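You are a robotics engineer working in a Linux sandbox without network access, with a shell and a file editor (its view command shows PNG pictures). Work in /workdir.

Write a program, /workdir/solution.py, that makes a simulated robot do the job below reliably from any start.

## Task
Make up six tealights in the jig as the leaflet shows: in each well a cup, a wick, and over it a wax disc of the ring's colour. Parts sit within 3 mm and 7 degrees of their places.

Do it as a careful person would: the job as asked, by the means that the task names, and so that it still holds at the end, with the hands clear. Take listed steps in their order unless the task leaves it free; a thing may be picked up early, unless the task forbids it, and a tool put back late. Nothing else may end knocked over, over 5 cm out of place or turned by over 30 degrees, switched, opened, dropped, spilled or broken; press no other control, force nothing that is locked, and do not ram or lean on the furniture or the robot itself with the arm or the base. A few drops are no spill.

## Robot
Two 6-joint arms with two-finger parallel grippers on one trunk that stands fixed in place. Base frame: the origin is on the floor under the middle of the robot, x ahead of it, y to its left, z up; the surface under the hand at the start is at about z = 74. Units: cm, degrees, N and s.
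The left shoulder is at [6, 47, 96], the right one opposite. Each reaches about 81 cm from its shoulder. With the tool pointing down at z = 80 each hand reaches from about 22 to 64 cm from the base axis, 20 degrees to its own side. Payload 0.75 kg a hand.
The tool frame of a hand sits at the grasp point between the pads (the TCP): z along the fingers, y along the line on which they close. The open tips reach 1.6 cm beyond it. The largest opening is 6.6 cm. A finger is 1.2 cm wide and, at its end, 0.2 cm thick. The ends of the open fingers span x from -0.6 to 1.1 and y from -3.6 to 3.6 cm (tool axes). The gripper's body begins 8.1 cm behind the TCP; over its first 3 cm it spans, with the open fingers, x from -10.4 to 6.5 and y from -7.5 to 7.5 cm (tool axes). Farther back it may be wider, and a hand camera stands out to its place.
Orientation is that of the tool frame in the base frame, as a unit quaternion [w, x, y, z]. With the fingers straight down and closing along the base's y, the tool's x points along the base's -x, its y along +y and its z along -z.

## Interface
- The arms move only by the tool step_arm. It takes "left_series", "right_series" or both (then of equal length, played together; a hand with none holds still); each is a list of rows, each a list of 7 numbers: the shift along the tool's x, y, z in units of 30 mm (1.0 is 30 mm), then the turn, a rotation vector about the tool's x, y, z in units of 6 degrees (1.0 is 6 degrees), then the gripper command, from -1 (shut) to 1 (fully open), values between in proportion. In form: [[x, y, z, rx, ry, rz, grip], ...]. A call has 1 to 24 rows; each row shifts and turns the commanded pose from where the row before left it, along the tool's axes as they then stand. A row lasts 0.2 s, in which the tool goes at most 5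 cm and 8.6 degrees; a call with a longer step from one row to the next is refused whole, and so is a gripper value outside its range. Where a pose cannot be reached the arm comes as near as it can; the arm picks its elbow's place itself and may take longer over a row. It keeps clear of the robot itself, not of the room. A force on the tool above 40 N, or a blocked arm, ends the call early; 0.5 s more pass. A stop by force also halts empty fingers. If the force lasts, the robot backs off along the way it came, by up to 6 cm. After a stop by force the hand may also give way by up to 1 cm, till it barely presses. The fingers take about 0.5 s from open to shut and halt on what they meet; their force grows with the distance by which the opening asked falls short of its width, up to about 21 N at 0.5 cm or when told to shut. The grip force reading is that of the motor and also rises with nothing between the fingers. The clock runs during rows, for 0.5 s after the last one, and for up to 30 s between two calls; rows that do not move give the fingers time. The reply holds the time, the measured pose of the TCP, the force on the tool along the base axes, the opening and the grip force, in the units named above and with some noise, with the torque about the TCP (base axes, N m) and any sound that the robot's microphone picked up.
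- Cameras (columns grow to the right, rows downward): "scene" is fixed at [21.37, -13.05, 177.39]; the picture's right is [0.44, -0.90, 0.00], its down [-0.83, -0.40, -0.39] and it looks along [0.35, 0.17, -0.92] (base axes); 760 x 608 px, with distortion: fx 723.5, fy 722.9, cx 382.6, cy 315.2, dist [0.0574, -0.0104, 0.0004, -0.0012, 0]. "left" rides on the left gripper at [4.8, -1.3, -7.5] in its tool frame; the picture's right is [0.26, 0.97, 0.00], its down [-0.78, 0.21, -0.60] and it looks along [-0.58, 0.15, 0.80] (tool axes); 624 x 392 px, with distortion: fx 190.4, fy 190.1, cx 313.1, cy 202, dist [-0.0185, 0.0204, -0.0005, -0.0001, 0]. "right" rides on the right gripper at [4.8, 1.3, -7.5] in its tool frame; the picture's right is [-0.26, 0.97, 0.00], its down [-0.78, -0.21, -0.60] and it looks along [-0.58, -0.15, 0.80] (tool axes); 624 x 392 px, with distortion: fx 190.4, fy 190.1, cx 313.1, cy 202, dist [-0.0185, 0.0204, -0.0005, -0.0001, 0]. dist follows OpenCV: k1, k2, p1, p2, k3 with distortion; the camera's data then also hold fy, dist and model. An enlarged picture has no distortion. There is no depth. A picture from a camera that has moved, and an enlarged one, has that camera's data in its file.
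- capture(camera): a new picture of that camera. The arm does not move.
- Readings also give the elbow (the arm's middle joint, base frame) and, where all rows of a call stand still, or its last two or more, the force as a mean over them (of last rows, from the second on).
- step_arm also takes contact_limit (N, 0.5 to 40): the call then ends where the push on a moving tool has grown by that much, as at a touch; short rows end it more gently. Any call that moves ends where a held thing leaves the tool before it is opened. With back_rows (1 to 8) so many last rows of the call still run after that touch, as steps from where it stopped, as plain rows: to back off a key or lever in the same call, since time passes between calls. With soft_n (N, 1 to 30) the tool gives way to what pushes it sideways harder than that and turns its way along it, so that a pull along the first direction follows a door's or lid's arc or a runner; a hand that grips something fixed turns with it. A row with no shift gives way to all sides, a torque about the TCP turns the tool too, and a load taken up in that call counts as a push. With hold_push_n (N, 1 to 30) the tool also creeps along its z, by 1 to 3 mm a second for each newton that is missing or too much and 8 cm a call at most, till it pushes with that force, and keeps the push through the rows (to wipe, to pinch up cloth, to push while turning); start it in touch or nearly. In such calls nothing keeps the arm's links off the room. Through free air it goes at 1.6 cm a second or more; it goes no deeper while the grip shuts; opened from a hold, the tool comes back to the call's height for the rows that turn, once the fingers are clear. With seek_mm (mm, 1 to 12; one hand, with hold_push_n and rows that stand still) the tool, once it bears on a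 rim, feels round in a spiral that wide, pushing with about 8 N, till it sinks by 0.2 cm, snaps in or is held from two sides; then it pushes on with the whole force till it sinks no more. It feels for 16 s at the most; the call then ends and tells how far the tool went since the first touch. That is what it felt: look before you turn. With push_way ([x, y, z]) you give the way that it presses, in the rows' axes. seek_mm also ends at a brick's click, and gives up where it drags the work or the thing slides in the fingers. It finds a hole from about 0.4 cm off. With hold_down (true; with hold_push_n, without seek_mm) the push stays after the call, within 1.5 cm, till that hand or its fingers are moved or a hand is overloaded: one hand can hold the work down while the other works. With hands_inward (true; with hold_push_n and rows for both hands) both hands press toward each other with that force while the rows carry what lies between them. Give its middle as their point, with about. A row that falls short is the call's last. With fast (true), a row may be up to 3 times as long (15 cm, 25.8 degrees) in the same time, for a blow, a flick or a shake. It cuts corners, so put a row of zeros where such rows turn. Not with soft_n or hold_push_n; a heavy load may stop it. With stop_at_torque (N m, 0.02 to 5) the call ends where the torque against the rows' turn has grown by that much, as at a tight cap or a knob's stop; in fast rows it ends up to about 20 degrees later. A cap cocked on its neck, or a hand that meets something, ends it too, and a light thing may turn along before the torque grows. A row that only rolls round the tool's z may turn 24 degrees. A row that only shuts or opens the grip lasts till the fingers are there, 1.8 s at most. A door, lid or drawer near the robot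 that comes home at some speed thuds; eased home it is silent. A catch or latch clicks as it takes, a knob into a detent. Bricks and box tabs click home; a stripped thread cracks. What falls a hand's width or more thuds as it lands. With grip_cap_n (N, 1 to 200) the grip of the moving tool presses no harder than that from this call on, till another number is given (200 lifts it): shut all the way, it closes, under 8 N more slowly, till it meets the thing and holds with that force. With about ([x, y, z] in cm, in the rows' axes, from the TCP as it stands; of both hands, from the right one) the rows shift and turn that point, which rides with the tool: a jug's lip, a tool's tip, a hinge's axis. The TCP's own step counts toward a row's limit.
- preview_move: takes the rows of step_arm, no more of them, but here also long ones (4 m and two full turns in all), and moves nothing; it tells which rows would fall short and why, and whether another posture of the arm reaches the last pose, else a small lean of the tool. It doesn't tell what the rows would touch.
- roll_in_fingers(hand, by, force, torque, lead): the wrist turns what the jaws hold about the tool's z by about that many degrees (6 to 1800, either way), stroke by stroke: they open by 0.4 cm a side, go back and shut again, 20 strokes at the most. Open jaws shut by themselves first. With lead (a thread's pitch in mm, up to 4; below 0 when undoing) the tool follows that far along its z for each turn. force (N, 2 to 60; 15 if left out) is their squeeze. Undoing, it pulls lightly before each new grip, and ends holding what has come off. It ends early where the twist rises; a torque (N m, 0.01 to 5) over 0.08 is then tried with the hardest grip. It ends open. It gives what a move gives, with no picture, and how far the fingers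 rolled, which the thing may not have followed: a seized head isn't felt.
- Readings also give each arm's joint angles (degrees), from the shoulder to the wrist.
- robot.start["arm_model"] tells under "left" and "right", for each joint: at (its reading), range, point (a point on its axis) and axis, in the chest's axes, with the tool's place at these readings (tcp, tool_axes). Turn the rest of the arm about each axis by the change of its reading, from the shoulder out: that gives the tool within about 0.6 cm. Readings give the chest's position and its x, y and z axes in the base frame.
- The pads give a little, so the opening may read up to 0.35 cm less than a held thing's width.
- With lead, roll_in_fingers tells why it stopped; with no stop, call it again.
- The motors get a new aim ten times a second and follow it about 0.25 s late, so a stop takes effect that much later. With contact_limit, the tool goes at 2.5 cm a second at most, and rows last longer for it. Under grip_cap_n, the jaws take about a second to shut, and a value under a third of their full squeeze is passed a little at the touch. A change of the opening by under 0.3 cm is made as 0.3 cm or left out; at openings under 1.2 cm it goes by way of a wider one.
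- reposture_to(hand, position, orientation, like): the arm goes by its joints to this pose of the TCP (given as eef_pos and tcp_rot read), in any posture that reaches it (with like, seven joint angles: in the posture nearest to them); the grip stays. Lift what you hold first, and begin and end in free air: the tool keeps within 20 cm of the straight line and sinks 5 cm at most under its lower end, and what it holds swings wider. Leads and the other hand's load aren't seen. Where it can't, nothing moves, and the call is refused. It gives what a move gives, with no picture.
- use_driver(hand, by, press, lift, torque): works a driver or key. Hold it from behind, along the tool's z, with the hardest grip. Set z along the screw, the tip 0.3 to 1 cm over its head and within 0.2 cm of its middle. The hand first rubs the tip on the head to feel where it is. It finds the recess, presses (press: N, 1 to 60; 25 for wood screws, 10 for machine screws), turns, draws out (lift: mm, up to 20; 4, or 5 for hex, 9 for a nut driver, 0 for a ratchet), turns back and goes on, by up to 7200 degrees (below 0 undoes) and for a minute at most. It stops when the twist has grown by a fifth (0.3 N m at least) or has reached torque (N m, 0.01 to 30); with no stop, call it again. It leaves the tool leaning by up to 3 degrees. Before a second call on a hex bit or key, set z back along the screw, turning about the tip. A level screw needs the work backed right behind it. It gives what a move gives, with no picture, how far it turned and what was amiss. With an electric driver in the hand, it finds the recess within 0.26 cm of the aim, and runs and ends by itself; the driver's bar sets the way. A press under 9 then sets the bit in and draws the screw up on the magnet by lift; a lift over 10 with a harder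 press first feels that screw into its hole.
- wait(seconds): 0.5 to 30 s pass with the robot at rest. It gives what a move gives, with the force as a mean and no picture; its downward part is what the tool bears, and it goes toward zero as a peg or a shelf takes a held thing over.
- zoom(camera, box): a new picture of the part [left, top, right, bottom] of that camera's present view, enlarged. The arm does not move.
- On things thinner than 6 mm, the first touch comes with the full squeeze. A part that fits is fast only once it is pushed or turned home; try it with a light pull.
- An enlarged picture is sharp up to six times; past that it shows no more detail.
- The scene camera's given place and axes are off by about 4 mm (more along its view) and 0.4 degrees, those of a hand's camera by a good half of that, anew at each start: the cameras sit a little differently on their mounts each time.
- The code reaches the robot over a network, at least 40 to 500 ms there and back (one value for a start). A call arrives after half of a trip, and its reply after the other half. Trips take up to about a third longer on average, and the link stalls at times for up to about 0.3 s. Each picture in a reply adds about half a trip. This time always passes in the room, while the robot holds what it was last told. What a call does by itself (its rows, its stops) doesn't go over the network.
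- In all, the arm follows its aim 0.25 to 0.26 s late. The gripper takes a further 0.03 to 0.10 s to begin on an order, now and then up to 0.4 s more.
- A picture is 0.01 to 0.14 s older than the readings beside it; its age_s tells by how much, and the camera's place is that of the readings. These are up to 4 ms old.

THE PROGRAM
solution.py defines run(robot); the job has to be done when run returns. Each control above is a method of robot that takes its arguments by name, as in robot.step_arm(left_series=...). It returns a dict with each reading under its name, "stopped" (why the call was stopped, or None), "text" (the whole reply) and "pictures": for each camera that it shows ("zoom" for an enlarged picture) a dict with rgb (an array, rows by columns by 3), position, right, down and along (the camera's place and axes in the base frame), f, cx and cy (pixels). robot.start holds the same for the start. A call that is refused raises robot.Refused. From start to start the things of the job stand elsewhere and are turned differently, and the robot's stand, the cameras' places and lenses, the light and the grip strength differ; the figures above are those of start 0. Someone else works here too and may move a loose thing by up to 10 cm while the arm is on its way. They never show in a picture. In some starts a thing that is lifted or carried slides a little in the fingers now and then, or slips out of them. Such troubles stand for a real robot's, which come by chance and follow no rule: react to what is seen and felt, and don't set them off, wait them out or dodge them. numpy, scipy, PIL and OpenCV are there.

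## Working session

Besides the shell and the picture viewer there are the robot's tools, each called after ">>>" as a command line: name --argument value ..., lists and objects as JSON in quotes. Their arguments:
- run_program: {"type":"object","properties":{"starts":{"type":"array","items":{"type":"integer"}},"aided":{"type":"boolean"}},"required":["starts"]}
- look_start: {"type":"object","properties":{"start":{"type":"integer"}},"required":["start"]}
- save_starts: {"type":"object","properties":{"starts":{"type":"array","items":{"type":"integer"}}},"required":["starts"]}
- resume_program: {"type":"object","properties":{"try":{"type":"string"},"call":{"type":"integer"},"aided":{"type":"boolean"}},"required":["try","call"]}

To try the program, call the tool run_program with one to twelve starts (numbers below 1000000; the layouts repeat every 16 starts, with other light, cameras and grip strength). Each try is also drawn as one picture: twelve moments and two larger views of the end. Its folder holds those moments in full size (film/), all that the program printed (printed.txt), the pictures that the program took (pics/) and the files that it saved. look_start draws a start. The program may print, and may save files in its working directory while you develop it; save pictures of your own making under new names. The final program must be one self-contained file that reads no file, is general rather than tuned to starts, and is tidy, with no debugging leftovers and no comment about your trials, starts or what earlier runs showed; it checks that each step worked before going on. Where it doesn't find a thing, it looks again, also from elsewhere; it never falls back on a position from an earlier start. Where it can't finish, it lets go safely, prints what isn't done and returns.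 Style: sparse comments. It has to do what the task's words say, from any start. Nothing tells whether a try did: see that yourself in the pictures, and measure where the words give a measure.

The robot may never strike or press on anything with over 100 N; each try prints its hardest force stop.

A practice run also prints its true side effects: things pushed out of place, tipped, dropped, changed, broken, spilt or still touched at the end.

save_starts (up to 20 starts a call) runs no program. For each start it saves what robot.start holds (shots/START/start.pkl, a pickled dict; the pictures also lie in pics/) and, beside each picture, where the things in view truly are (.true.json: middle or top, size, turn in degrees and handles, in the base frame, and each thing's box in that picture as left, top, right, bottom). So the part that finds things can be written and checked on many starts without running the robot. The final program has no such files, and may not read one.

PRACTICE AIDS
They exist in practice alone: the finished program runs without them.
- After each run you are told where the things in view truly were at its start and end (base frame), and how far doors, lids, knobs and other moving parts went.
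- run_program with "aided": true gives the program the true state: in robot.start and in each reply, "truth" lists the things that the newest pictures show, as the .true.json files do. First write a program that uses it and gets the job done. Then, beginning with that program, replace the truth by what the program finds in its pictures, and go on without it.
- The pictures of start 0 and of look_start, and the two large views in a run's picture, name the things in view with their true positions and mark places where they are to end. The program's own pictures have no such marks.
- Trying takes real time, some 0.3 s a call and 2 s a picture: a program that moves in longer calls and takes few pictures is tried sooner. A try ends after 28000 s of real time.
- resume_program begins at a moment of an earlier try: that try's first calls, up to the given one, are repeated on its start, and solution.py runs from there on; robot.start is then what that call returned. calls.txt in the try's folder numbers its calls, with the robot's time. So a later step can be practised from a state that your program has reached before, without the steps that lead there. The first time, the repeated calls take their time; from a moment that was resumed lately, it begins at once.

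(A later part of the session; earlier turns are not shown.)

View /workdir/pics/a.png

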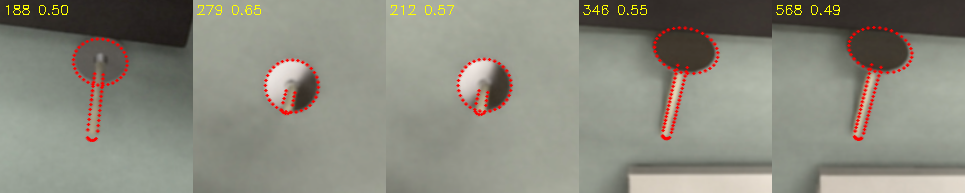

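```bash
cd /workdir && ls dev && wc -l dev/p*.py
```

```text
dbg.py
e1.py
e10.py
e11.py
e12.py
e13.py
e14.py
e15.py
e16.py
e2.py
e3.py
e4.py
e5.py
e6.py
e7.py
e8.py
e9.py
ed.py
fails.py
kin.py
ld.py
lg.sh
old024
p1_geom.py
p2_arm.py
p3_see.py
p4_parts.py
p5_plan.py
p6_job.py
p7_do.py
plot.py
vis0.py
  118 dev/p1_geom.py
  214 dev/p2_arm.py
  207 dev/p3_see.py
  216 dev/p4_parts.py
  296 dev/p5_plan.py
  223 dev/p6_job.py
  344 dev/p7_do.py
   25 dev/plot.py
 1643 total
```

```bash
cd /workdir && cat dev/p1_geom.py dev/p2_arm.py
```

```text
"""Make up six tealights in the jig: cups, then wicks, then wax discs. Lengths are in cm."""
from dataclasses import dataclass, replace
from itertools import product

import cv2
import numpy as np
from scipy.optimize import least_squares
from scipy.spatial.transform import Rotation

UP = np.array([0.0, 0.0, 1.0])
TABLE = 74.0
TOOL_DOWN = np.diag([-1.0, 1.0, -1.0])
rad, deg, norm = np.radians, np.degrees, np.linalg.norm


# ---------------------------------------------------------------- geometry

def unit(v):
    v = np.asarray(v, float)
    return v / np.maximum(norm(v, axis=-1, keepdims=True), 1e-9)


def dot(a, b):
    return (a * b).sum(-1)


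def turn(v):
    v = np.asarray(v, float)
    return Rotation.from_rotvec(v.reshape(-1, 3)).as_matrix().reshape(v.shape + (3,))


def about(axis, angle):
    return turn(np.asarray(angle, float)[..., None] * np.eye(3)[axis])


def rotvec(R):
    return Rotation.from_matrix(R).as_rotvec()


def angle_between(a, b):
    return deg(np.arccos(np.clip(dot(unit(a), unit(b)), -1, 1)))


def wrap(a):
    return (a + np.pi) % (2 * np.pi) - np.pi


def heading(a):
    a = np.asarray(a, float)
    return np.stack([np.cos(a), np.sin(a), 0 * a], -1)


def swing(a, b):
    """The shortest rotation that takes direction a to direction b."""
    return turn(unit(np.cross(a, b)) * rad(angle_between(a, b))[..., None])


def basis(n):
    u = unit(np.cross(n, [0.6, 0.48, 0.64]))
    return u, np.cross(n, u)


class Chain:
    """Waist, shoulder, elbow, forearm roll, wrist pitch and tool roll of one arm."""

    def __init__(self, model, chest):
        point = np.array(model['point']) + chest
        self.shoulder = point[1]
        self.upper = norm(point[3] - point[1])
        self.fore = norm(point[5] - point[3])
        self.hand = norm(np.array(model['tcp']) + chest - point[5])
        rise = np.arcsin((point[3, 2] - point[1, 2]) / self.upper)
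        self.lowest = rise + rad(model['at'][1] - model['range'][1][1])

    def links(self, q):
        waist = about(2, q[..., 0])
        elbow = self.shoulder + self.upper * (waist @ about(1, -q[..., 1]))[..., 0]
        fore = waist @ about(1, -q[..., 1] - q[..., 2])
        wrist = elbow + self.fore * fore[..., 0]
        rolled = fore @ about(0, q[..., 3])
        R = rolled @ about(1, q[..., 4] + np.pi / 2) @ about(2, q[..., 5])
        axes = [waist[..., 2], -waist[..., 1], -waist[..., 1], fore[..., 0], rolled[..., 1], R[..., 2]]
        return elbow, wrist, wrist + self.hand * R[..., 2], R, axes

    def pose(self, q):
        return self.links(q)[2:4]

    def levers(self, q, behind):
        """How a point so far behind the TCP moves with each joint."""
        elbow, wrist, tcp, R, axes = self.links(q)
        pivots = [self.shoulder, self.shoulder, elbow, wrist, wrist, wrist]
        return np.stack([np.cross(a, tcp - behind * R[..., 2] - o) for a, o in zip(axes, pivots)], -1)

    def joints(self, p, R):
        w = p - self.hand * R[..., 2] - self.shoulder
        a, b = self.upper, self.fore
        span = np.minimum(norm(w, axis=-1), a + b - 1e-6)
        q0 = np.arctan2(w[..., 1], w[..., 0])
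        q1 = np.arcsin(w[..., 2] / norm(w, axis=-1)) + np.arccos(
            np.clip((a * a + span ** 2 - b * b) / (2 * a * span), -1, 1))
        q2 = -np.arccos(np.clip((span ** 2 - a * a - b * b) / (2 * a * b), -1, 1))
        M = np.swapaxes(about(2, q0) @ about(1, -q1 - q2), -1, -2) @ R
        q3 = np.arctan2(M[..., 1, 2], -M[..., 2, 2])
        q4 = np.arccos(np.clip(M[..., 0, 2], -1, 1))
        q5 = np.arctan2(M[..., 0, 1], -M[..., 0, 0])
        return np.stack([q0, q1, q2, q3, q4, q5], -1)

    def margin(self, q):
        """Degrees left before a joint limit, full stretch or the wrist's singularity."""
        d = deg(q)
        return np.min([d[..., 1] - deg(self.lowest), (-d[..., 2] - 22) / 2, (d[..., 2] + 160) / 2,
                       (115 - abs(d[..., 3])) / 2, (d[..., 4] - 14) / 2, 124 - d[..., 4],
                       165 - abs(d[..., 5])], axis=0)

    def station(self, bearing, radius, height, roll=0):
        """The joint angles with the tool pointing down at this place about the shoulder."""
        p = self.shoulder * [1, 1, 0] + radius * heading(rad(bearing)) + height * UP
        return self.joints(p, about(2, rad(bearing)) @ TOOL_DOWN @ about(2, rad(roll)))


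# ---------------------------------------------------------------- arms

# Cross-sections of a finger in the tool frame, from its tip back.
FINGER = np.array([[[x, y, z] for x in xs for y in ys] for z, xs, ys in (
    (1.6, (-0.6, 0.75), (0, 0.25)), (-4, (-1.7, 1.9), (0.2, 2.8)), (-7, (-2.3, 3), (0.3, 3)))])


class Stopped(Exception):
    """A move ended early."""


class Arm:
    """One arm, with a fitted model of where its hand truly is and of the friction in its joints."""

    PRIOR = np.r_[rad([2.5] * 6 + [0.1, 2, 2, 2, 2, 0.1]), [0.5] * 3, rad([0.3] * 3), [0.2] * 3, rad([0.3] * 3)]
    LAG = rad([[-0.17, -0.74, -0.1, -0.13, -0.3, -0.15], [0.17, 0.16, 0.56, 0.13, 0.15, 0.15]])
    LAG_PER_CM = rad([[0, 0.021, 0, 0.08, 0.04, 0], [0, 0.051, 0, 0.08, 0.04, 0]])

    def __init__(self, robot, side):
        self.robot, self.side, self.outward = robot, side, 1 if side == 'left' else -1
        self.chain = Chain(robot.start['arm_model'][side], np.round(robot.start['chest position'], 1))
        self.fault, self.sightings = np.zeros(24), []
        self.extra_lag, self.way = np.zeros((2, 6)), np.zeros(6, int)
        self.read(robot.start)
        self.lose_step()
        self.opening, self.lens = 6.6, robot.start['pictures'][side]
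        p, R = self.chain.pose(self.q)
        self.mount = R.T @ (self.lens['position'] - p), R.T @ camera_axes(self.lens)

    def read(self, reply):
        R = Rotation.from_quat(np.roll(reply[self.side + '_tcp_rot'], -1)).as_matrix()
        self.q = self.chain.joints(np.array(reply[self.side + '_eef_pos']), R)
        self.width, self.posture = reply[self.side + '_width'], list(reply[self.side + '_joint angles'])
        return reply

    def pose(self, q=None, fault=None):
        """The true pose of the tool: joint offsets, sag under the hand's weight and a shift of the base."""
        q, x = self.q if q is None else q, self.fault if fault is None else fault
        p, R = self.chain.pose(q + x[:6] - x[6:12] * self.chain.levers(q, 13)[..., 2, :] / 30)
        base = turn(x[15:18])
        return (p - self.chain.shoulder) @ base.T + self.chain.shoulder + x[12:15], base @ R

    def camera(self, q=None, fault=None):
        x = self.fault if fault is None else fault
        p, R = self.pose(q, x)
        return p + R @ (self.mount[0] + x[18:21]), R @ turn(x[21:24]) @ self.mount[1]

    def solve(self, p, R):
        """The readings at which the tool truly has this pose."""
        q = goal = self.chain.joints(p, R)
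        for _ in range(4):
            q = q + wrap(goal - self.chain.joints(*self.pose(q)))
        return q

    def within_reach(self, p, R):
        """The point, drawn toward the shoulder as far as it takes to reach it."""
        points = p + np.arange(20)[:, None] * unit((self.chain.shoulder - p) * [1, 1, 0])
        return points[np.argmax(self.chain.margin(self.solve(points, np.tile(R, (20, 1, 1)))) > -2)]

    def calibrate(self):
        q, position, axes = (np.array(column) for column in zip(*self.sightings))

        def misfit(x):
            p, R = self.camera(q, x)
            spin = rotvec(R @ np.swapaxes(axes, 1, 2))
            shift = p - position + np.cross(spin, 12 * axes[..., 2])
            return np.r_[shift.ravel() / 0.03, spin.ravel() / rad(0.08), x / self.PRIOR]

        self.fault = least_squares(misfit, self.fault, x_scale=self.PRIOR, loss='soft_l1', f_scale=2).x

    def look(self, points=None):
        """A hand-camera picture, enlarged on the given points."""
        box = frame(self.lens, *self.camera(), points)
        picture = self.robot.zoom(camera=self.side, box=box)['pictures']['zoom']
        R = camera_axes(picture) @ self.mount[1].T
        self.q = self.chain.joints(picture['position'] - R @ self.mount[0], R)
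        view, (p, R) = View.of(picture, *self.camera()), self.pose()
        view.tool = p, R
        for side in (-1, 1):
            for piece in (FINGER[:2], FINGER[1:]):
                view = view.without(p + (piece.reshape(-1, 3) + [0, self.width / 2, 0]) * [1, side, 1] @ R.T, 0.06)
        return view

    def lag(self, q):
        """How far each joint trails its command, going down and going up."""
        return self.LAG + self.LAG_PER_CM * self.chain.levers(q, 13)[2] + self.extra_lag

    def lose_step(self):
        self.aim, self.command, self.sent, self.in_step = self.q, self.q, self.chain.pose(self.q), False

    def sync(self):
        """Make the robot's commanded pose equal to the one kept here. Only for free air."""
        command = self.q + self.lag(self.q).mean(0)
        p, R = self.chain.pose(command)
        orientation = np.roll(Rotation.from_matrix(R).as_quat(), 1)
        try:
            self.read(self.robot.reposture_to(hand=self.side, position=p.tolist(), orientation=orientation.tolist(),
                                              like=self.posture))
        except self.robot.Refused:
            return
        self.aim, self.command, self.sent, self.in_step = self.q, command, (p, R), True

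    def send(self, commands, **options):
        rows, (p, R) = [], self.sent
        for command in commands:
            there, turned = self.chain.pose(command)
            angle = max(norm(rotvec(R.T @ turned)), *abs(command - self.command))
            count = int(max(norm(there - p) / 4.6, deg(angle) / 8)) + 1
            for there, turned in zip(*self.chain.pose(np.linspace(self.command, command, count + 1)[1:])):
                shift, spin = np.round(R.T @ (there - p), 2), np.round(deg(rotvec(R.T @ turned)), 2)
                rows.append([*shift / 3, *spin / 6, self.opening / 3.3 - 1])
                p, R = p + R @ shift, R @ turn(rad(spin))
            self.command, self.sent = command, (p, R)
        for batch in np.array_split(np.array(rows), (len(rows) + 23) // 24):
            reply = self.read(self.robot.step_arm(**{self.side + '_series': batch.tolist()}, **options))
            if reply['stopped'] or 'out of reach' in reply['text']:
                self.lose_step()
                raise Stopped(reply['stopped'] or f'the {self.side} hand fell short')

    def follow(self, path, learn=True, **options):
        """Run through joint readings, leading each moving joint by its friction."""
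        commands, start = [], self.q
        for q in path:
            moving, lag = abs(q - self.aim) > 1e-5, self.lag(q)
            self.way = np.where(moving, q > self.aim, self.way)
            lead = np.where(moving, lag[self.way, range(6)], lag.mean(0))
            if not commands:
                commands.append(self.aim + 0.7 * lead + 0.3 * lag.mean(0))
            commands.append(q + lead)
            self.aim = q
        self.send(commands + commands[-1:], **options)
        if learn:
            moved = moving & ((self.q - start) * (2 * self.way - 1) > rad(0.5))
            self.extra_lag[self.way, range(6)] += 0.25 * moved * np.clip(self.aim - self.q, -0.008, 0.008)

    def move(self, points, R, step=2.0, **options):
        """Go straight to each point in turn."""
        path, (p0, R0) = [], self.pose(self.aim)
        for p in np.reshape(points, (-1, 3)):
            spin = rotvec(R @ R0.T)
            share = eased(max(norm(p - p0) / step, deg(norm(spin)) / (2.5 * step)))
            path.extend(self.solve(p0 + share * (p - p0), turn(share * spin) @ R0))
            p0, R0 = p, R
        self.follow(path, **options)

    def raised(self, q, height):
        """The joint angles with the shoulder lifted till the TCP is at least that high."""
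        for _ in range(2):
            lift = np.maximum(height - self.pose(q)[0][..., 2], 0) / self.chain.levers(q, 0)[..., 2, 1]
            q = q + lift[..., None] * np.eye(6)[1]
        return q

    def sweep(self, stops, step=3.5):
        """Turn the joints evenly from stop to stop, without letting the tool dip."""
        if not self.in_step:
            self.sync()
        path, start = [], self.aim
        for stop in stops:
            p, R = self.pose(np.linspace(start, stop, 20))
            length = norm(np.diff(p, axis=0), axis=1).sum()
            spin = deg(norm(rotvec(R[1:] @ np.swapaxes(R[:-1], 1, 2)), axis=1)).sum()
            share = eased(max(length / step, spin / (2 * step)))
            path.extend(self.raised(start + share * (stop - start), p[0, 2] + share[:, 0] * (p[-1, 2] - p[0, 2])))
            start = stop
        self.follow(path)

    def travel(self, p, R, height=84.0):
        """Rise to the height, swing round and come down on the pose."""
        ends = self.aim, self.solve(p, R)
        self.sweep([self.raised(q, height) for q in ends if self.pose(q)[0][2] < height - 0.3] + [ends[1]])

    def settle(self, p, sideways, upward, tries, point=np.zeros(3)):
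        """Nudge the joints till a point of the tool is at p. The shoulder sticks badly on its way up."""
        tolerance, push = np.array([sideways, sideways, upward]), np.zeros((2, 6))
        masks = [np.r_[mask, 0] for mask in np.ndindex(2, 2, 2, 2, 2) if 0 < sum(mask) < 4]
        for attempt in range(tries + 1):
            tcp, R = self.pose()
            miss, self.aim = (p - tcp - R @ point) / tolerance, self.q
            last = attempt == tries or max(norm(miss[:2]), abs(miss[2])) < 1
            if norm(miss * tolerance) > (0.6 if last else 1.5):
                raise Stopped(f'the {self.side} hand is held up')
            if last:
                return
            J = self.chain.levers(self.q, -point[2]) / tolerance[:, None]
            steps = [np.clip(mask * np.linalg.lstsq(J * mask, miss, rcond=None)[0], -0.035, 0.035) for mask in masks]
            step = min(steps, key=lambda s: norm(J @ s - miss) + 0.25 * np.count_nonzero(s) + 1.5 * (s[1] > 0)
                       + 0.5 * deg(norm(s)))
            way, lag, self.aim = (step > 0).astype(int), self.lag(self.q), self.q + step
            self.send([self.aim + np.where(step, (lag + push)[way, range(6)], lag.mean(0))] * 2)
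            short = (step != 0) * (self.aim - self.q)
            push[way, range(6)] += 0.6 * short + rad(0.04) * np.sign(step) * (short * step > 0.7 * step ** 2)
            push = np.clip(push, -0.012, 0.012)

    def fingers(self, opening, force=200):
        self.opening = opening
        self.send([self.command] * 2, grip_cap_n=force)

    def park(self):
        self.travel(*self.pose(self.chain.station(-self.outward * 66, 22, 98)), 88)
        self.sync()

    def come_round(self):
        """From far out to the side, fold in close to the base before swinging past the furniture there."""
        if self.outward * self.q[0] > rad(45):
            for bearing, radius, roll in ((90, 35, -90), (90, 11, -90), (0, 11, -90), (-20, 27, 0)):
                self.sweep([self.chain.station(self.outward * bearing, radius, 107, self.outward * roll)], 2.5)


def eased(count):
    """Shares of a way for about so many rows, slower at both ends."""
    t = np.linspace(0, 1, int(count * 1.25) + 3)[1:, None]
    return t - 0.6 * np.sin(2 * np.pi * t) / (2 * np.pi)
```

```bash
cd /workdir && cat dev/p3_see.py dev/p4_parts.py
```

```text
# ---------------------------------------------------------------- pictures

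def camera_axes(picture):
    return Rotation.from_matrix(np.array([picture['right'], picture['down'], picture['along']]).T).as_matrix()


def frame(lens, position, axes, points):
    """The box in a camera's plain picture that holds the points."""
    size = np.array(lens['rgb'].shape[1::-1], float)
    if points is None:
        return [0.0, 0.0, *size.tolist()]
    X = (np.reshape(points, (-1, 3)) - position) @ axes
    uv = X[:, :2] / np.maximum(X[:, 2:], 1) * lens['f'] + [lens['cx'], lens['cy']]
    low, high = np.clip(uv.min(0), 0, size), np.clip(uv.max(0), 0, size)
    half = size / 2 * np.clip(((high - low) / size).max(), 1 / 6, 1)
    middle = np.clip((low + high) / 2, half, size - half)
    return np.r_[middle - half, middle + half].tolist()


def cube(centre, half):
    return centre + half * (np.indices((2, 2, 2)).reshape(3, -1).T * 2 - 1)


@dataclass
class View:
    """An undistorted picture and the camera's place in the base frame."""
    image: np.ndarray
    position: np.ndarray
    axes: np.ndarray
    f: float
    centre: np.ndarray
    free: np.ndarray
    tool: tuple = None

    @classmethod
    def of(cls, picture, position, axes):
        image = cv2.GaussianBlur(picture['rgb'].astype(np.float32), (0, 0), 0.8)
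        free = np.pad(np.ones(np.subtract(image.shape[:2], 6), np.uint8), 3)
        return cls(image, position, axes, picture['f'], np.array([picture['cx'], picture['cy']]), free)

    def without(self, corners, margin):
        """The view but for what lies behind a convex body."""
        hull = cv2.convexHull(np.clip(self.project(corners), -2e4, 2e4).round().astype(np.int32))
        border = int(2 * margin * self.f / norm(corners.mean(0) - self.position)) + 3
        free = cv2.fillConvexPoly(self.free.copy(), hull, 0)
        return replace(self, free=cv2.polylines(free, [hull], True, 0, border))

    def relative(self, p, R):
        return replace(self, position=R.T @ (self.position - p), axes=R.T @ self.axes)

    def project(self, points):
        X = (points - self.position) @ self.axes
        return X[..., :2] / np.maximum(X[..., 2:], 0.1) * self.f + self.centre

    def shows(self, points):
        uv = np.clip(self.project(points), 0, np.subtract(self.free.shape[::-1], 1)).astype(int)
        return self.free[uv[..., 1], uv[..., 0]] > 0

    def colour(self, points):
        """Colours at a two-dimensional array of points."""
        uv = self.project(points).astype(np.float32)
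        return cv2.remap(self.image, uv[..., 0], uv[..., 1], cv2.INTER_LINEAR, borderMode=cv2.BORDER_REPLICATE)

    def patch(self, centre, half, scale):
        """The view as a camera in the same place would see it, looking at the centre with so many pixels a cm."""
        ray, size = centre - self.position, int(half * scale)
        axes, f = swing(self.axes[:, 2], ray) @ self.axes, scale * norm(ray)
        pixels = np.indices((2 * size + 1,) * 2)[::-1].transpose(1, 2, 0) - size
        points = centre + pixels @ axes.T[:2] / scale
        sharp = self.image
        if self.f > 1.5 * f:
            sharp = cv2.GaussianBlur(sharp, (0, 0), 0.4 * self.f / f)
        uv = self.project(points).astype(np.float32)
        image = cv2.remap(sharp, uv[..., 0], uv[..., 1], cv2.INTER_LINEAR, borderMode=cv2.BORDER_REPLICATE)
        return View(image, self.position, axes, f, np.array([size, size]), self.shows(points).astype(np.uint8))

    def grain(self):
        """The direction of the edges as a field of doubled angles, nearly regardless of their contrast."""
        root = np.sqrt(self.image + 10)
        gx, gy = (cv2.Sobel(root, cv2.CV_32F, *order, scale=1 / 8) for order in ((1, 0), (0, 1)))
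        field = np.dstack([dot(gx, gx) - dot(gy, gy), 2 * dot(gx, gy)])
        return field / (norm(field, axis=-1, keepdims=True) + 0.02) * self.free[..., None]

    def edges(self, points, normals, span, polarity=None):
        """Offset along each normal to the best edge within the span, and that edge's contrast."""
        step = max(np.median(norm(points - self.position, axis=-1)) / self.f / 2, span / 16)
        count = int(span / step) + 1
        t = np.arange(-count - 2, count + 3) * step
        profile = self.colour(points[:, None] + t[:, None] * normals[:, None])
        if polarity is None:
            contrast = norm(profile[:, 4:] - profile[:, :-4], axis=-1)
        else:
            value = profile[..., :2].max(-1)
            contrast = np.maximum((value[:, 4:] - value[:, :-4]) * polarity[:, None], 0)
        t = t[2:-2]
        peak = np.zeros_like(contrast)
        peak[:, 1:-1] = (contrast[:, 1:-1] >= contrast[:, 2:]) & (contrast[:, 1:-1] > contrast[:, :-2])
        merit = peak * contrast / (contrast + 25) * (1 - 0.4 * (t / t[-1]) ** 2)
        best, rows = np.clip(merit.argmax(1), 1, len(t) - 2), np.arange(len(points))
        a, b, c = contrast[rows, best - 1], contrast[rows, best], contrast[rows, best + 1]
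        offset = t[best] + step * np.clip(0.5 * (a - c) / np.minimum(a - 2 * b + c, -1e-6), -0.5, 0.5)
        return offset, b * peak[rows, best] * self.shows(points)


def align(outline, p, R, views, spans, stiffness):
    """Move a thing's pose till its outline lies on the edges in the views. Also gives the share that matched."""
    p0, R0, stiffness = p, R, np.diag(stiffness)
    for span in spans:
        slopes, offsets, weights = [], [], []
        for view in views:
            points, tangents, polarity = outline(p, R, view)
            if len(points):
                normals = unit(np.cross(points - view.position, tangents))
                offset, contrast = view.edges(points, normals, span, polarity)
                slopes.append(np.hstack([normals, np.cross(points - p, normals)]))
                offsets.append(offset)
                weights.append(np.clip((contrast - 5) / 15, 0, 1))
        if not slopes:
            return p, R, 0.0
        J, offset, weight = np.vstack(slopes), np.concatenate(offsets), np.concatenate(weights)
        drift, x = np.r_[p - p0, rotvec(R @ R0.T)], np.zeros(6)
        for scale in span * np.array([0.6, 0.3, 0.2, 0.15]):
            w = weight / (1 + ((offset - J @ x) / scale) ** 2) / span ** 2
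            x = np.linalg.solve((J.T * w) @ J + stiffness, (J.T * w) @ offset - stiffness @ drift)
        p, R = p + x[:3], turn(x[3:]) @ R
    return p, R, float(np.mean(weight * np.exp(-((offset - J @ x) / (0.4 * span)) ** 2)))


class Scene:
    """The fixed camera."""

    def __init__(self, robot):
        self.robot, self.lens = robot, robot.start['pictures']['scene']
        self.position, self.axes = np.array(self.lens['position'], float), camera_axes(self.lens)

    def look(self, points):
        reply = self.robot.zoom(camera='scene', box=frame(self.lens, self.position, self.axes, points))
        return View.of(reply['pictures']['zoom'], self.position, self.axes)

    def level(self, p, R, height):
        """Correct the camera's place so that a flat thing seen at this pose lies level at that height."""
        spin = swing(R[:, 2], UP)
        ray = spin @ (p - self.position)
        self.position, self.axes = self.position + ray * ((height - self.position[2]) / ray[2] - 1), spin @ self.axes
        return self.position + ray, spin @ R


# ---------------------------------------------------------------- the jig

class Jig:
    HALF = np.array([10.2, 6.9])
    TOP = TABLE + 2.2
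    WELLS = np.array([[x, y, 0] for x in (-6.6, 0, 6.6) for y in (-3.3, 3.3)])
    RING, DEPTH = (2.2, 2.7), 0.65
    GYRATION, STEP = 6.5, 0.75

    def __init__(self):
        self.p, self.R = None, None

    @property
    def yaw(self):
        return np.arctan2(self.R[1, 0], self.R[0, 0])

    @property
    def wells(self):
        return self.p + self.WELLS @ self.R.T

    def bounds(self, margin=0.0):
        return self.p + cube(0, np.r_[self.HALF - 0.8 + margin, 0]) @ self.R.T

    def outline(self, p, R, view):
        angle = np.linspace(0, 2 * np.pi, 48, endpoint=False)
        out, along = heading(angle) @ R.T, heading(angle + np.pi / 2) @ R.T
        points = (p + self.WELLS @ R.T)[:, None, None] + np.reshape(self.RING, (2, 1, 1)) * out
        tangents = np.broadcast_to(along, points.shape).reshape(-1, 3)
        polarity = np.broadcast_to([[1], [-1]], points.shape[:-1]).ravel()
        seen = view.shows(points).ravel()
        return points.reshape(-1, 3)[seen], tangents[seen], polarity[seen]

    def search(self, view, centre, reach, yaws):
        """The level pose near the centre at which six bright rings show best."""
        pitch, count = 0.15, int((reach + 11) / 0.15)
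        grid = np.indices((2 * count + 1,) * 2).transpose(1, 2, 0) - count
        points = np.dstack([centre[:2] + grid * pitch, np.full(grid.shape[:2], self.TOP)])
        value = np.log(view.colour(points)[..., :2].max(-1) + 20)
        offsets = np.indices((47, 47)).transpose(1, 2, 0) - 23
        radius, sector = norm(offsets, axis=-1) * pitch, np.arctan2(offsets[..., 1], offsets[..., 0]) // (np.pi / 4) % 8
        rings = 0
        for k in range(8):
            band, outside = (abs(radius - 2.45) < 0.17) & (sector == k), (abs(radius - 3.05) < 0.17) & (sector == k)
            rings += np.clip(cv2.filter2D(value, -1, band / band.sum() - outside / outside.sum()), -0.2, 0.4) / 3.2
        rings *= view.shows(points)
        inner = int(reach / pitch)
        scores = []
        for yaw in yaws:
            corners = np.round((self.WELLS @ about(2, yaw).T)[:, :2] / pitch).astype(int) + count - inner
            scores.append(np.mean([rings[i:i + 2 * inner + 1, j:j + 2 * inner + 1] for i, j in corners], 0))
        k, i, j = np.unravel_index(np.argmax(scores), np.shape(scores))
        return points[i + count - inner, j + count - inner], about(2, yaws[k]), scores[k][i, j]

    def fit(self, views, p, R, spans=(0.4, 0.25, 0.12, 0.06, 0.04), stiffness=(1, 1, 1, 400, 400, 100)):
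        return align(self.outline, p, R, views, spans, stiffness)

    def place(self, p, R):
        self.p, self.R = p, about(2, np.arctan2(R[1, 0], R[0, 0]))


# ---------------------------------------------------------------- parts

@dataclass(eq=False)
class Shape:
    """A turned part. Its pose is the middle of its underside and the direction of its axis."""
    name: str
    radius: float
    height: float
    circles: tuple
    openings: tuple  # of the fingers: ready and holding
    pinch: float  # how far from its axis the fingers meet
    seat: float  # its height over the floor of a well
    drop: float  # the most that it may fall into its seat

    def outline(self, p, R, view, in_cup=False):
        """Points and tangents of the edges that the view can show; a shiny cup swallows all but stem and hole."""
        axis, eye = R[:, 2], view.position - p
        sunk = in_cup and axis[2] > 0.96
        front = unit(eye - (eye @ axis) * axis)
        side, above, away = np.cross(axis, front), eye @ axis, eye @ front
        points, tangents = [], []
        for radius, height, kind in self.circles:
            angle = np.linspace(0, 2 * np.pi, int(16 + 22 * radius), endpoint=False)[:, None]
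            out = np.cos(angle) * front + np.sin(angle) * side
            point, facing = radius * out + height * axis, np.cos(angle[:, 0]) * away > radius
            mouth = point + (eye - point) * (self.height - height) / max(above - height, 1e-3)
            seen = {'top': facing | (above > height), 'bottom': facing | (above < height),
                    'on top': above > height + 0.2 * away, 'beneath': above < height - 0.2 * away,
                    'inside': norm(mouth - self.height * axis, axis=1) < self.radius - 0.1,
                    'plate': facing | (abs(above) > 0.25 * away)}[kind] & np.full(len(point), kind == 'on top' or not sunk)
            points.append(point[seen])
            tangents.append(np.cross(axis, out)[seen])
        radius, low = (STEM, 0.45) if self is WICK else (self.radius, 0.1)
        if away > 1.5 * radius and not (sunk and self is DISC):
            count = int(8 * (self.height - low) * away / norm(eye)) + 1
            heights = np.linspace(low, self.height - 0.1, count + 2)[1:-1, None]
            for sign in (-1, 1):
                out = radius / away * front + sign * np.sqrt(1 - (radius / away) ** 2) * side
                points.append(radius * out + heights * axis)
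                tangents.append(np.tile(axis, (count, 1)))
        if self is WICK:
            onward = unit(np.cross(side, eye - self.height * axis))
            onward, angle = onward * np.sign(onward @ axis + 1e-9), np.linspace([-1], [1], 4 + int(8 * away / norm(eye)))
            points.append((self.height - STEM) * axis + STEM * (np.cos(angle) * onward + np.sin(angle) * side))
            tangents.append(np.cos(angle) * side - np.sin(angle) * onward)
        points, tangents = p + np.vstack(points), np.vstack(tangents)
        seen = view.shows(points)
        return points[seen], tangents[seen], None


STEM, SQUEEZE = 0.115, 8
# A cup would be crushed by a grip across it, so it is taken by its wall.
CUP = Shape('cup', 1.84, 1.5,
            ((1.84, 1.5, 'top'), (1.81, 0.03, 'bottom'), (1.77, 0.1, 'inside'), (0.88, 0.15, 'inside')),
            openings=(1.4, 0.1), pinch=1.8, seat=0, drop=0.35)
WICK = Shape('wick', 0.735, 3.4, ((0.735, 0.05, 'plate'),), openings=(1.4, 0.2), pinch=0, seat=0.1, drop=0.25)
DISC = Shape('disc', 1.7, 1.2, ((1.7, 1.2, 'top'), (1.7, 0, 'bottom'), (0.22, 1.2, 'on top')),
             openings=(4.6, 3.3), pinch=0, seat=0.2, drop=1.1)
SHAPES = CUP, WICK, DISC


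@dataclass(eq=False)
class Part:
    shape: Shape
    p: np.ndarray
    R: np.ndarray
    score: float = 0.0
    colour: str = ''
    in_cup: bool = False

    @property
    def axis(self):
        return self.R[:, 2]

    @property
    def middle(self):
        return self.p + self.axis * self.shape.height / 2

    @property
    def tilt(self):
        return angle_between(self.axis, UP)

    def outline(self, p, R, view):
        return self.shape.outline(p, R, view, self.in_cup)

    def surface(self):
        """Points on the part's outside."""
        shape, out = self.shape, heading(np.arange(48) * np.pi / 24) @ self.R.T
        rings = {WICK: [(0, h) for h in np.linspace(0, WICK.height, 18)], CUP: [(CUP.radius, CUP.height)],
                 DISC: [(r, DISC.height) for r in np.linspace(DISC.radius, 0.3, 4)]}[shape]
        return self.p + np.vstack([r * out + h * self.axis for r, h in [(shape.radius, 0)] + rings])

    def carried(self, p, R):
        """The part moved from a thing's own frame into the base frame."""
        return replace(self, p=p + R @ self.p, R=R @ self.R)

    def relative(self, p, R):
        return self.carried(-R.T @ p, R.T)


def cone(*rings):
    """Directions given as rings of (tilt, count)."""
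    return np.vstack([np.sin(rad(tilt)) * heading(np.arange(count) * 2 * np.pi / count) + np.cos(rad(tilt)) * UP
                      for tilt, count in rings])


USUAL = {CUP: cone((0, 1), (24, 8)), DISC: cone((0, 1), (26, 8)), WICK: cone((0, 1), (42, 16), (101, 36))}
RESTING = {CUP: cone((0, 1), (90, 24)), DISC: cone((0, 1), (90, 24)), WICK: cone((0, 1), (101, 36))}
LEANING = {CUP: cone((22, 12), (55, 12)), DISC: cone((25, 12), (55, 12)),
           WICK: cone((14, 6), (28, 12), (42, 16), (60, 24), (80, 30), (120, 24))}


def upright(axis):
    """A frame with this z axis and a level y axis."""
    side = unit(np.cross(UP, axis + [1e-4, 0, 0]))
    return np.stack([np.cross(side, axis), side, axis], -1)


def match(shape, axes, view, centre, reach, count, in_cup=False):
    """The poses within reach of the centre whose outlines best follow the view's edges."""
    scale = 11
    patch = view.patch(centre, reach + 2.8, scale)
    field, size = cv2.GaussianBlur(patch.grain(), (0, 0), 0.8), 29
    whole = View(None, patch.position, patch.axes, patch.f, patch.centre, np.ones_like(patch.free))
    scores = []
    for axis in axes:
        points, tangents, _ = shape.outline(centre - axis * shape.height / 2, upright(axis), whole, in_cup)
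        uv = patch.project(points)
        along = patch.project(points + 0.01 * tangents) - uv
        angle = 2 * np.arctan2(along[:, 1], along[:, 0])
        u, v = np.clip(np.round(uv - patch.centre).astype(int) + size, 0, 2 * size).T
        template = np.zeros((2 * size + 1, 2 * size + 1, 2), np.float32)
        np.add.at(template, (v, u), -np.c_[np.cos(angle), np.sin(angle)] / (len(points) + 10))
        scores.append(cv2.matchTemplate(field, template, cv2.TM_CCORR))
    scores, found = np.array(scores), []
    for _ in range(count):
        k, v, u = np.unravel_index(scores.argmax(), scores.shape)
        middle = centre + patch.axes[:, :2] @ (np.array([u, v]) + size - patch.centre) / scale
        found.append(Part(shape, middle - axes[k] * shape.height / 2, upright(axes[k]), scores[k, v, u], '', in_cup))
        near = 5 if reach < 3 else 12
        scores[angle_between(axes, axes[k]) < (12 if reach < 3 else 181), max(v - near, 0):v + near + 1,
               max(u - near, 0):u + near + 1] = -1
    return found


def agreement(part, views):
    """How well the edges in the views run along the part's outline, from 0 to 1."""
    values = []
    for view in views:
        scale = min(20, view.f / norm(part.middle - view.position))
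        patch = view.patch(part.middle, 2.6, scale)
        points, tangents, _ = part.outline(part.p, part.R, patch)
        uv = patch.project(points)
        along = patch.project(points + 0.01 * tangents) - uv
        angle = 2 * np.arctan2(along[:, 1], along[:, 0])
        field = cv2.GaussianBlur(patch.grain(), (0, 0), 0.7)[tuple(np.round(uv[:, ::-1]).astype(int).T)]
        values.append(-dot(field, np.c_[np.cos(angle), np.sin(angle)]))
    values = np.concatenate(values)
    return float(values.sum() / (len(values) + 4 * len(views)))


def refine(part, views, spans=(0.3, 0.18, 0.1, 0.06), stiffness=(4, 4, 4, 10, 10, 10)):
    p, R, _ = align(part.outline, part.p, part.R, views, spans, stiffness)
    part = replace(part, p=p, R=R)
    return replace(part, score=agreement(part, views))


def face(part, view):
    """Log colours over the end of a cup or disc that is turned to the camera."""
    end = part.middle + np.sign(part.axis @ (view.position - part.middle)) * part.axis * part.shape.height / 2
    points = end + np.linspace(0.55, 1.35, 4)[:, None, None] * (heading(np.arange(16) * np.pi / 8) @ part.R.T)
    return np.log(view.colour(points) + 5)[view.shows(points)]


def colour_name(redness):
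    return 'red' if redness > 0.22 else 'green' if redness < -0.14 else 'cream'


def stem_shows(wick, view, on_mat):
    """Whether a pale yellow line runs along the wick and ends at its tip, unlike a mat's brown edge or a scratch."""
    side = np.cross(wick.axis, unit(view.position - wick.middle))
    points = wick.p + np.r_[np.linspace(1, 3.2, 12), 3.6, 3.72, 3.85, 4.2, 4.6][:, None, None] * wick.axis
    points = points + np.array([[-0.3], [0.3], [-0.06], [0], [0.06]]) * unit(side)
    colours, seen = np.log(view.colour(points) + 5), view.shows(points[:, 3])
    red, yellow = colours[..., 0], colours[..., 0] - colours[..., 2]
    brighter, yellower = (x[:, 2:].max(1, keepdims=True) - x[:, :2] for x in (red, yellow))
    if wick.tilt < 10:
        return norm(side) < 0.3 or np.mean(((yellower.max(1) > 0.06) | (brighter.max(1) > 0.6))[:12] & seen[:12]) > 0.3
    stem = seen & (brighter.min(1) > (0.55 if on_mat else -0.04)) & (yellower.min(1) > 0.02) & (yellower.max(1) < 0.3)
    stem &= on_mat | (yellower.min(1) > 0.07)
    return stem[:12].sum() > max(0.45 * seen[:12].sum(), 2) and (wick.tilt < 60 or stem[12:].sum() < 2)


def plausible(part, view, on_mat):
    """Whether the colours fit: wax is even, a cup is uneven and grey."""
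    if part.shape is WICK:
        return stem_shows(part, view, on_mat)
    colours = face(part, view)
    if len(colours) < 16:
        return False
    spread = np.subtract(*np.percentile(colours[:, 1], (88, 12)))
    if part.shape is DISC:
        return spread < (0.08 if view.tool is None else 0.25)
    bright = np.exp(np.percentile(colours[:, 1], 70)) > 0.45 * np.percentile(view.image[::8, ::8, 1], 90)
    return bright and spread > 0.08 and np.ptp(np.median(colours, 0)) < 0.3


def distinct(parts):
    """The best of each cluster of sightings."""
    kept = []
    for part in sorted(parts, key=lambda part: 0.08 * (part.tilt > 10) - part.score):
        if all(norm((part.middle - other.middle)[:2]) > 1.9 for other in kept):
            kept.append(part)
    return kept
```

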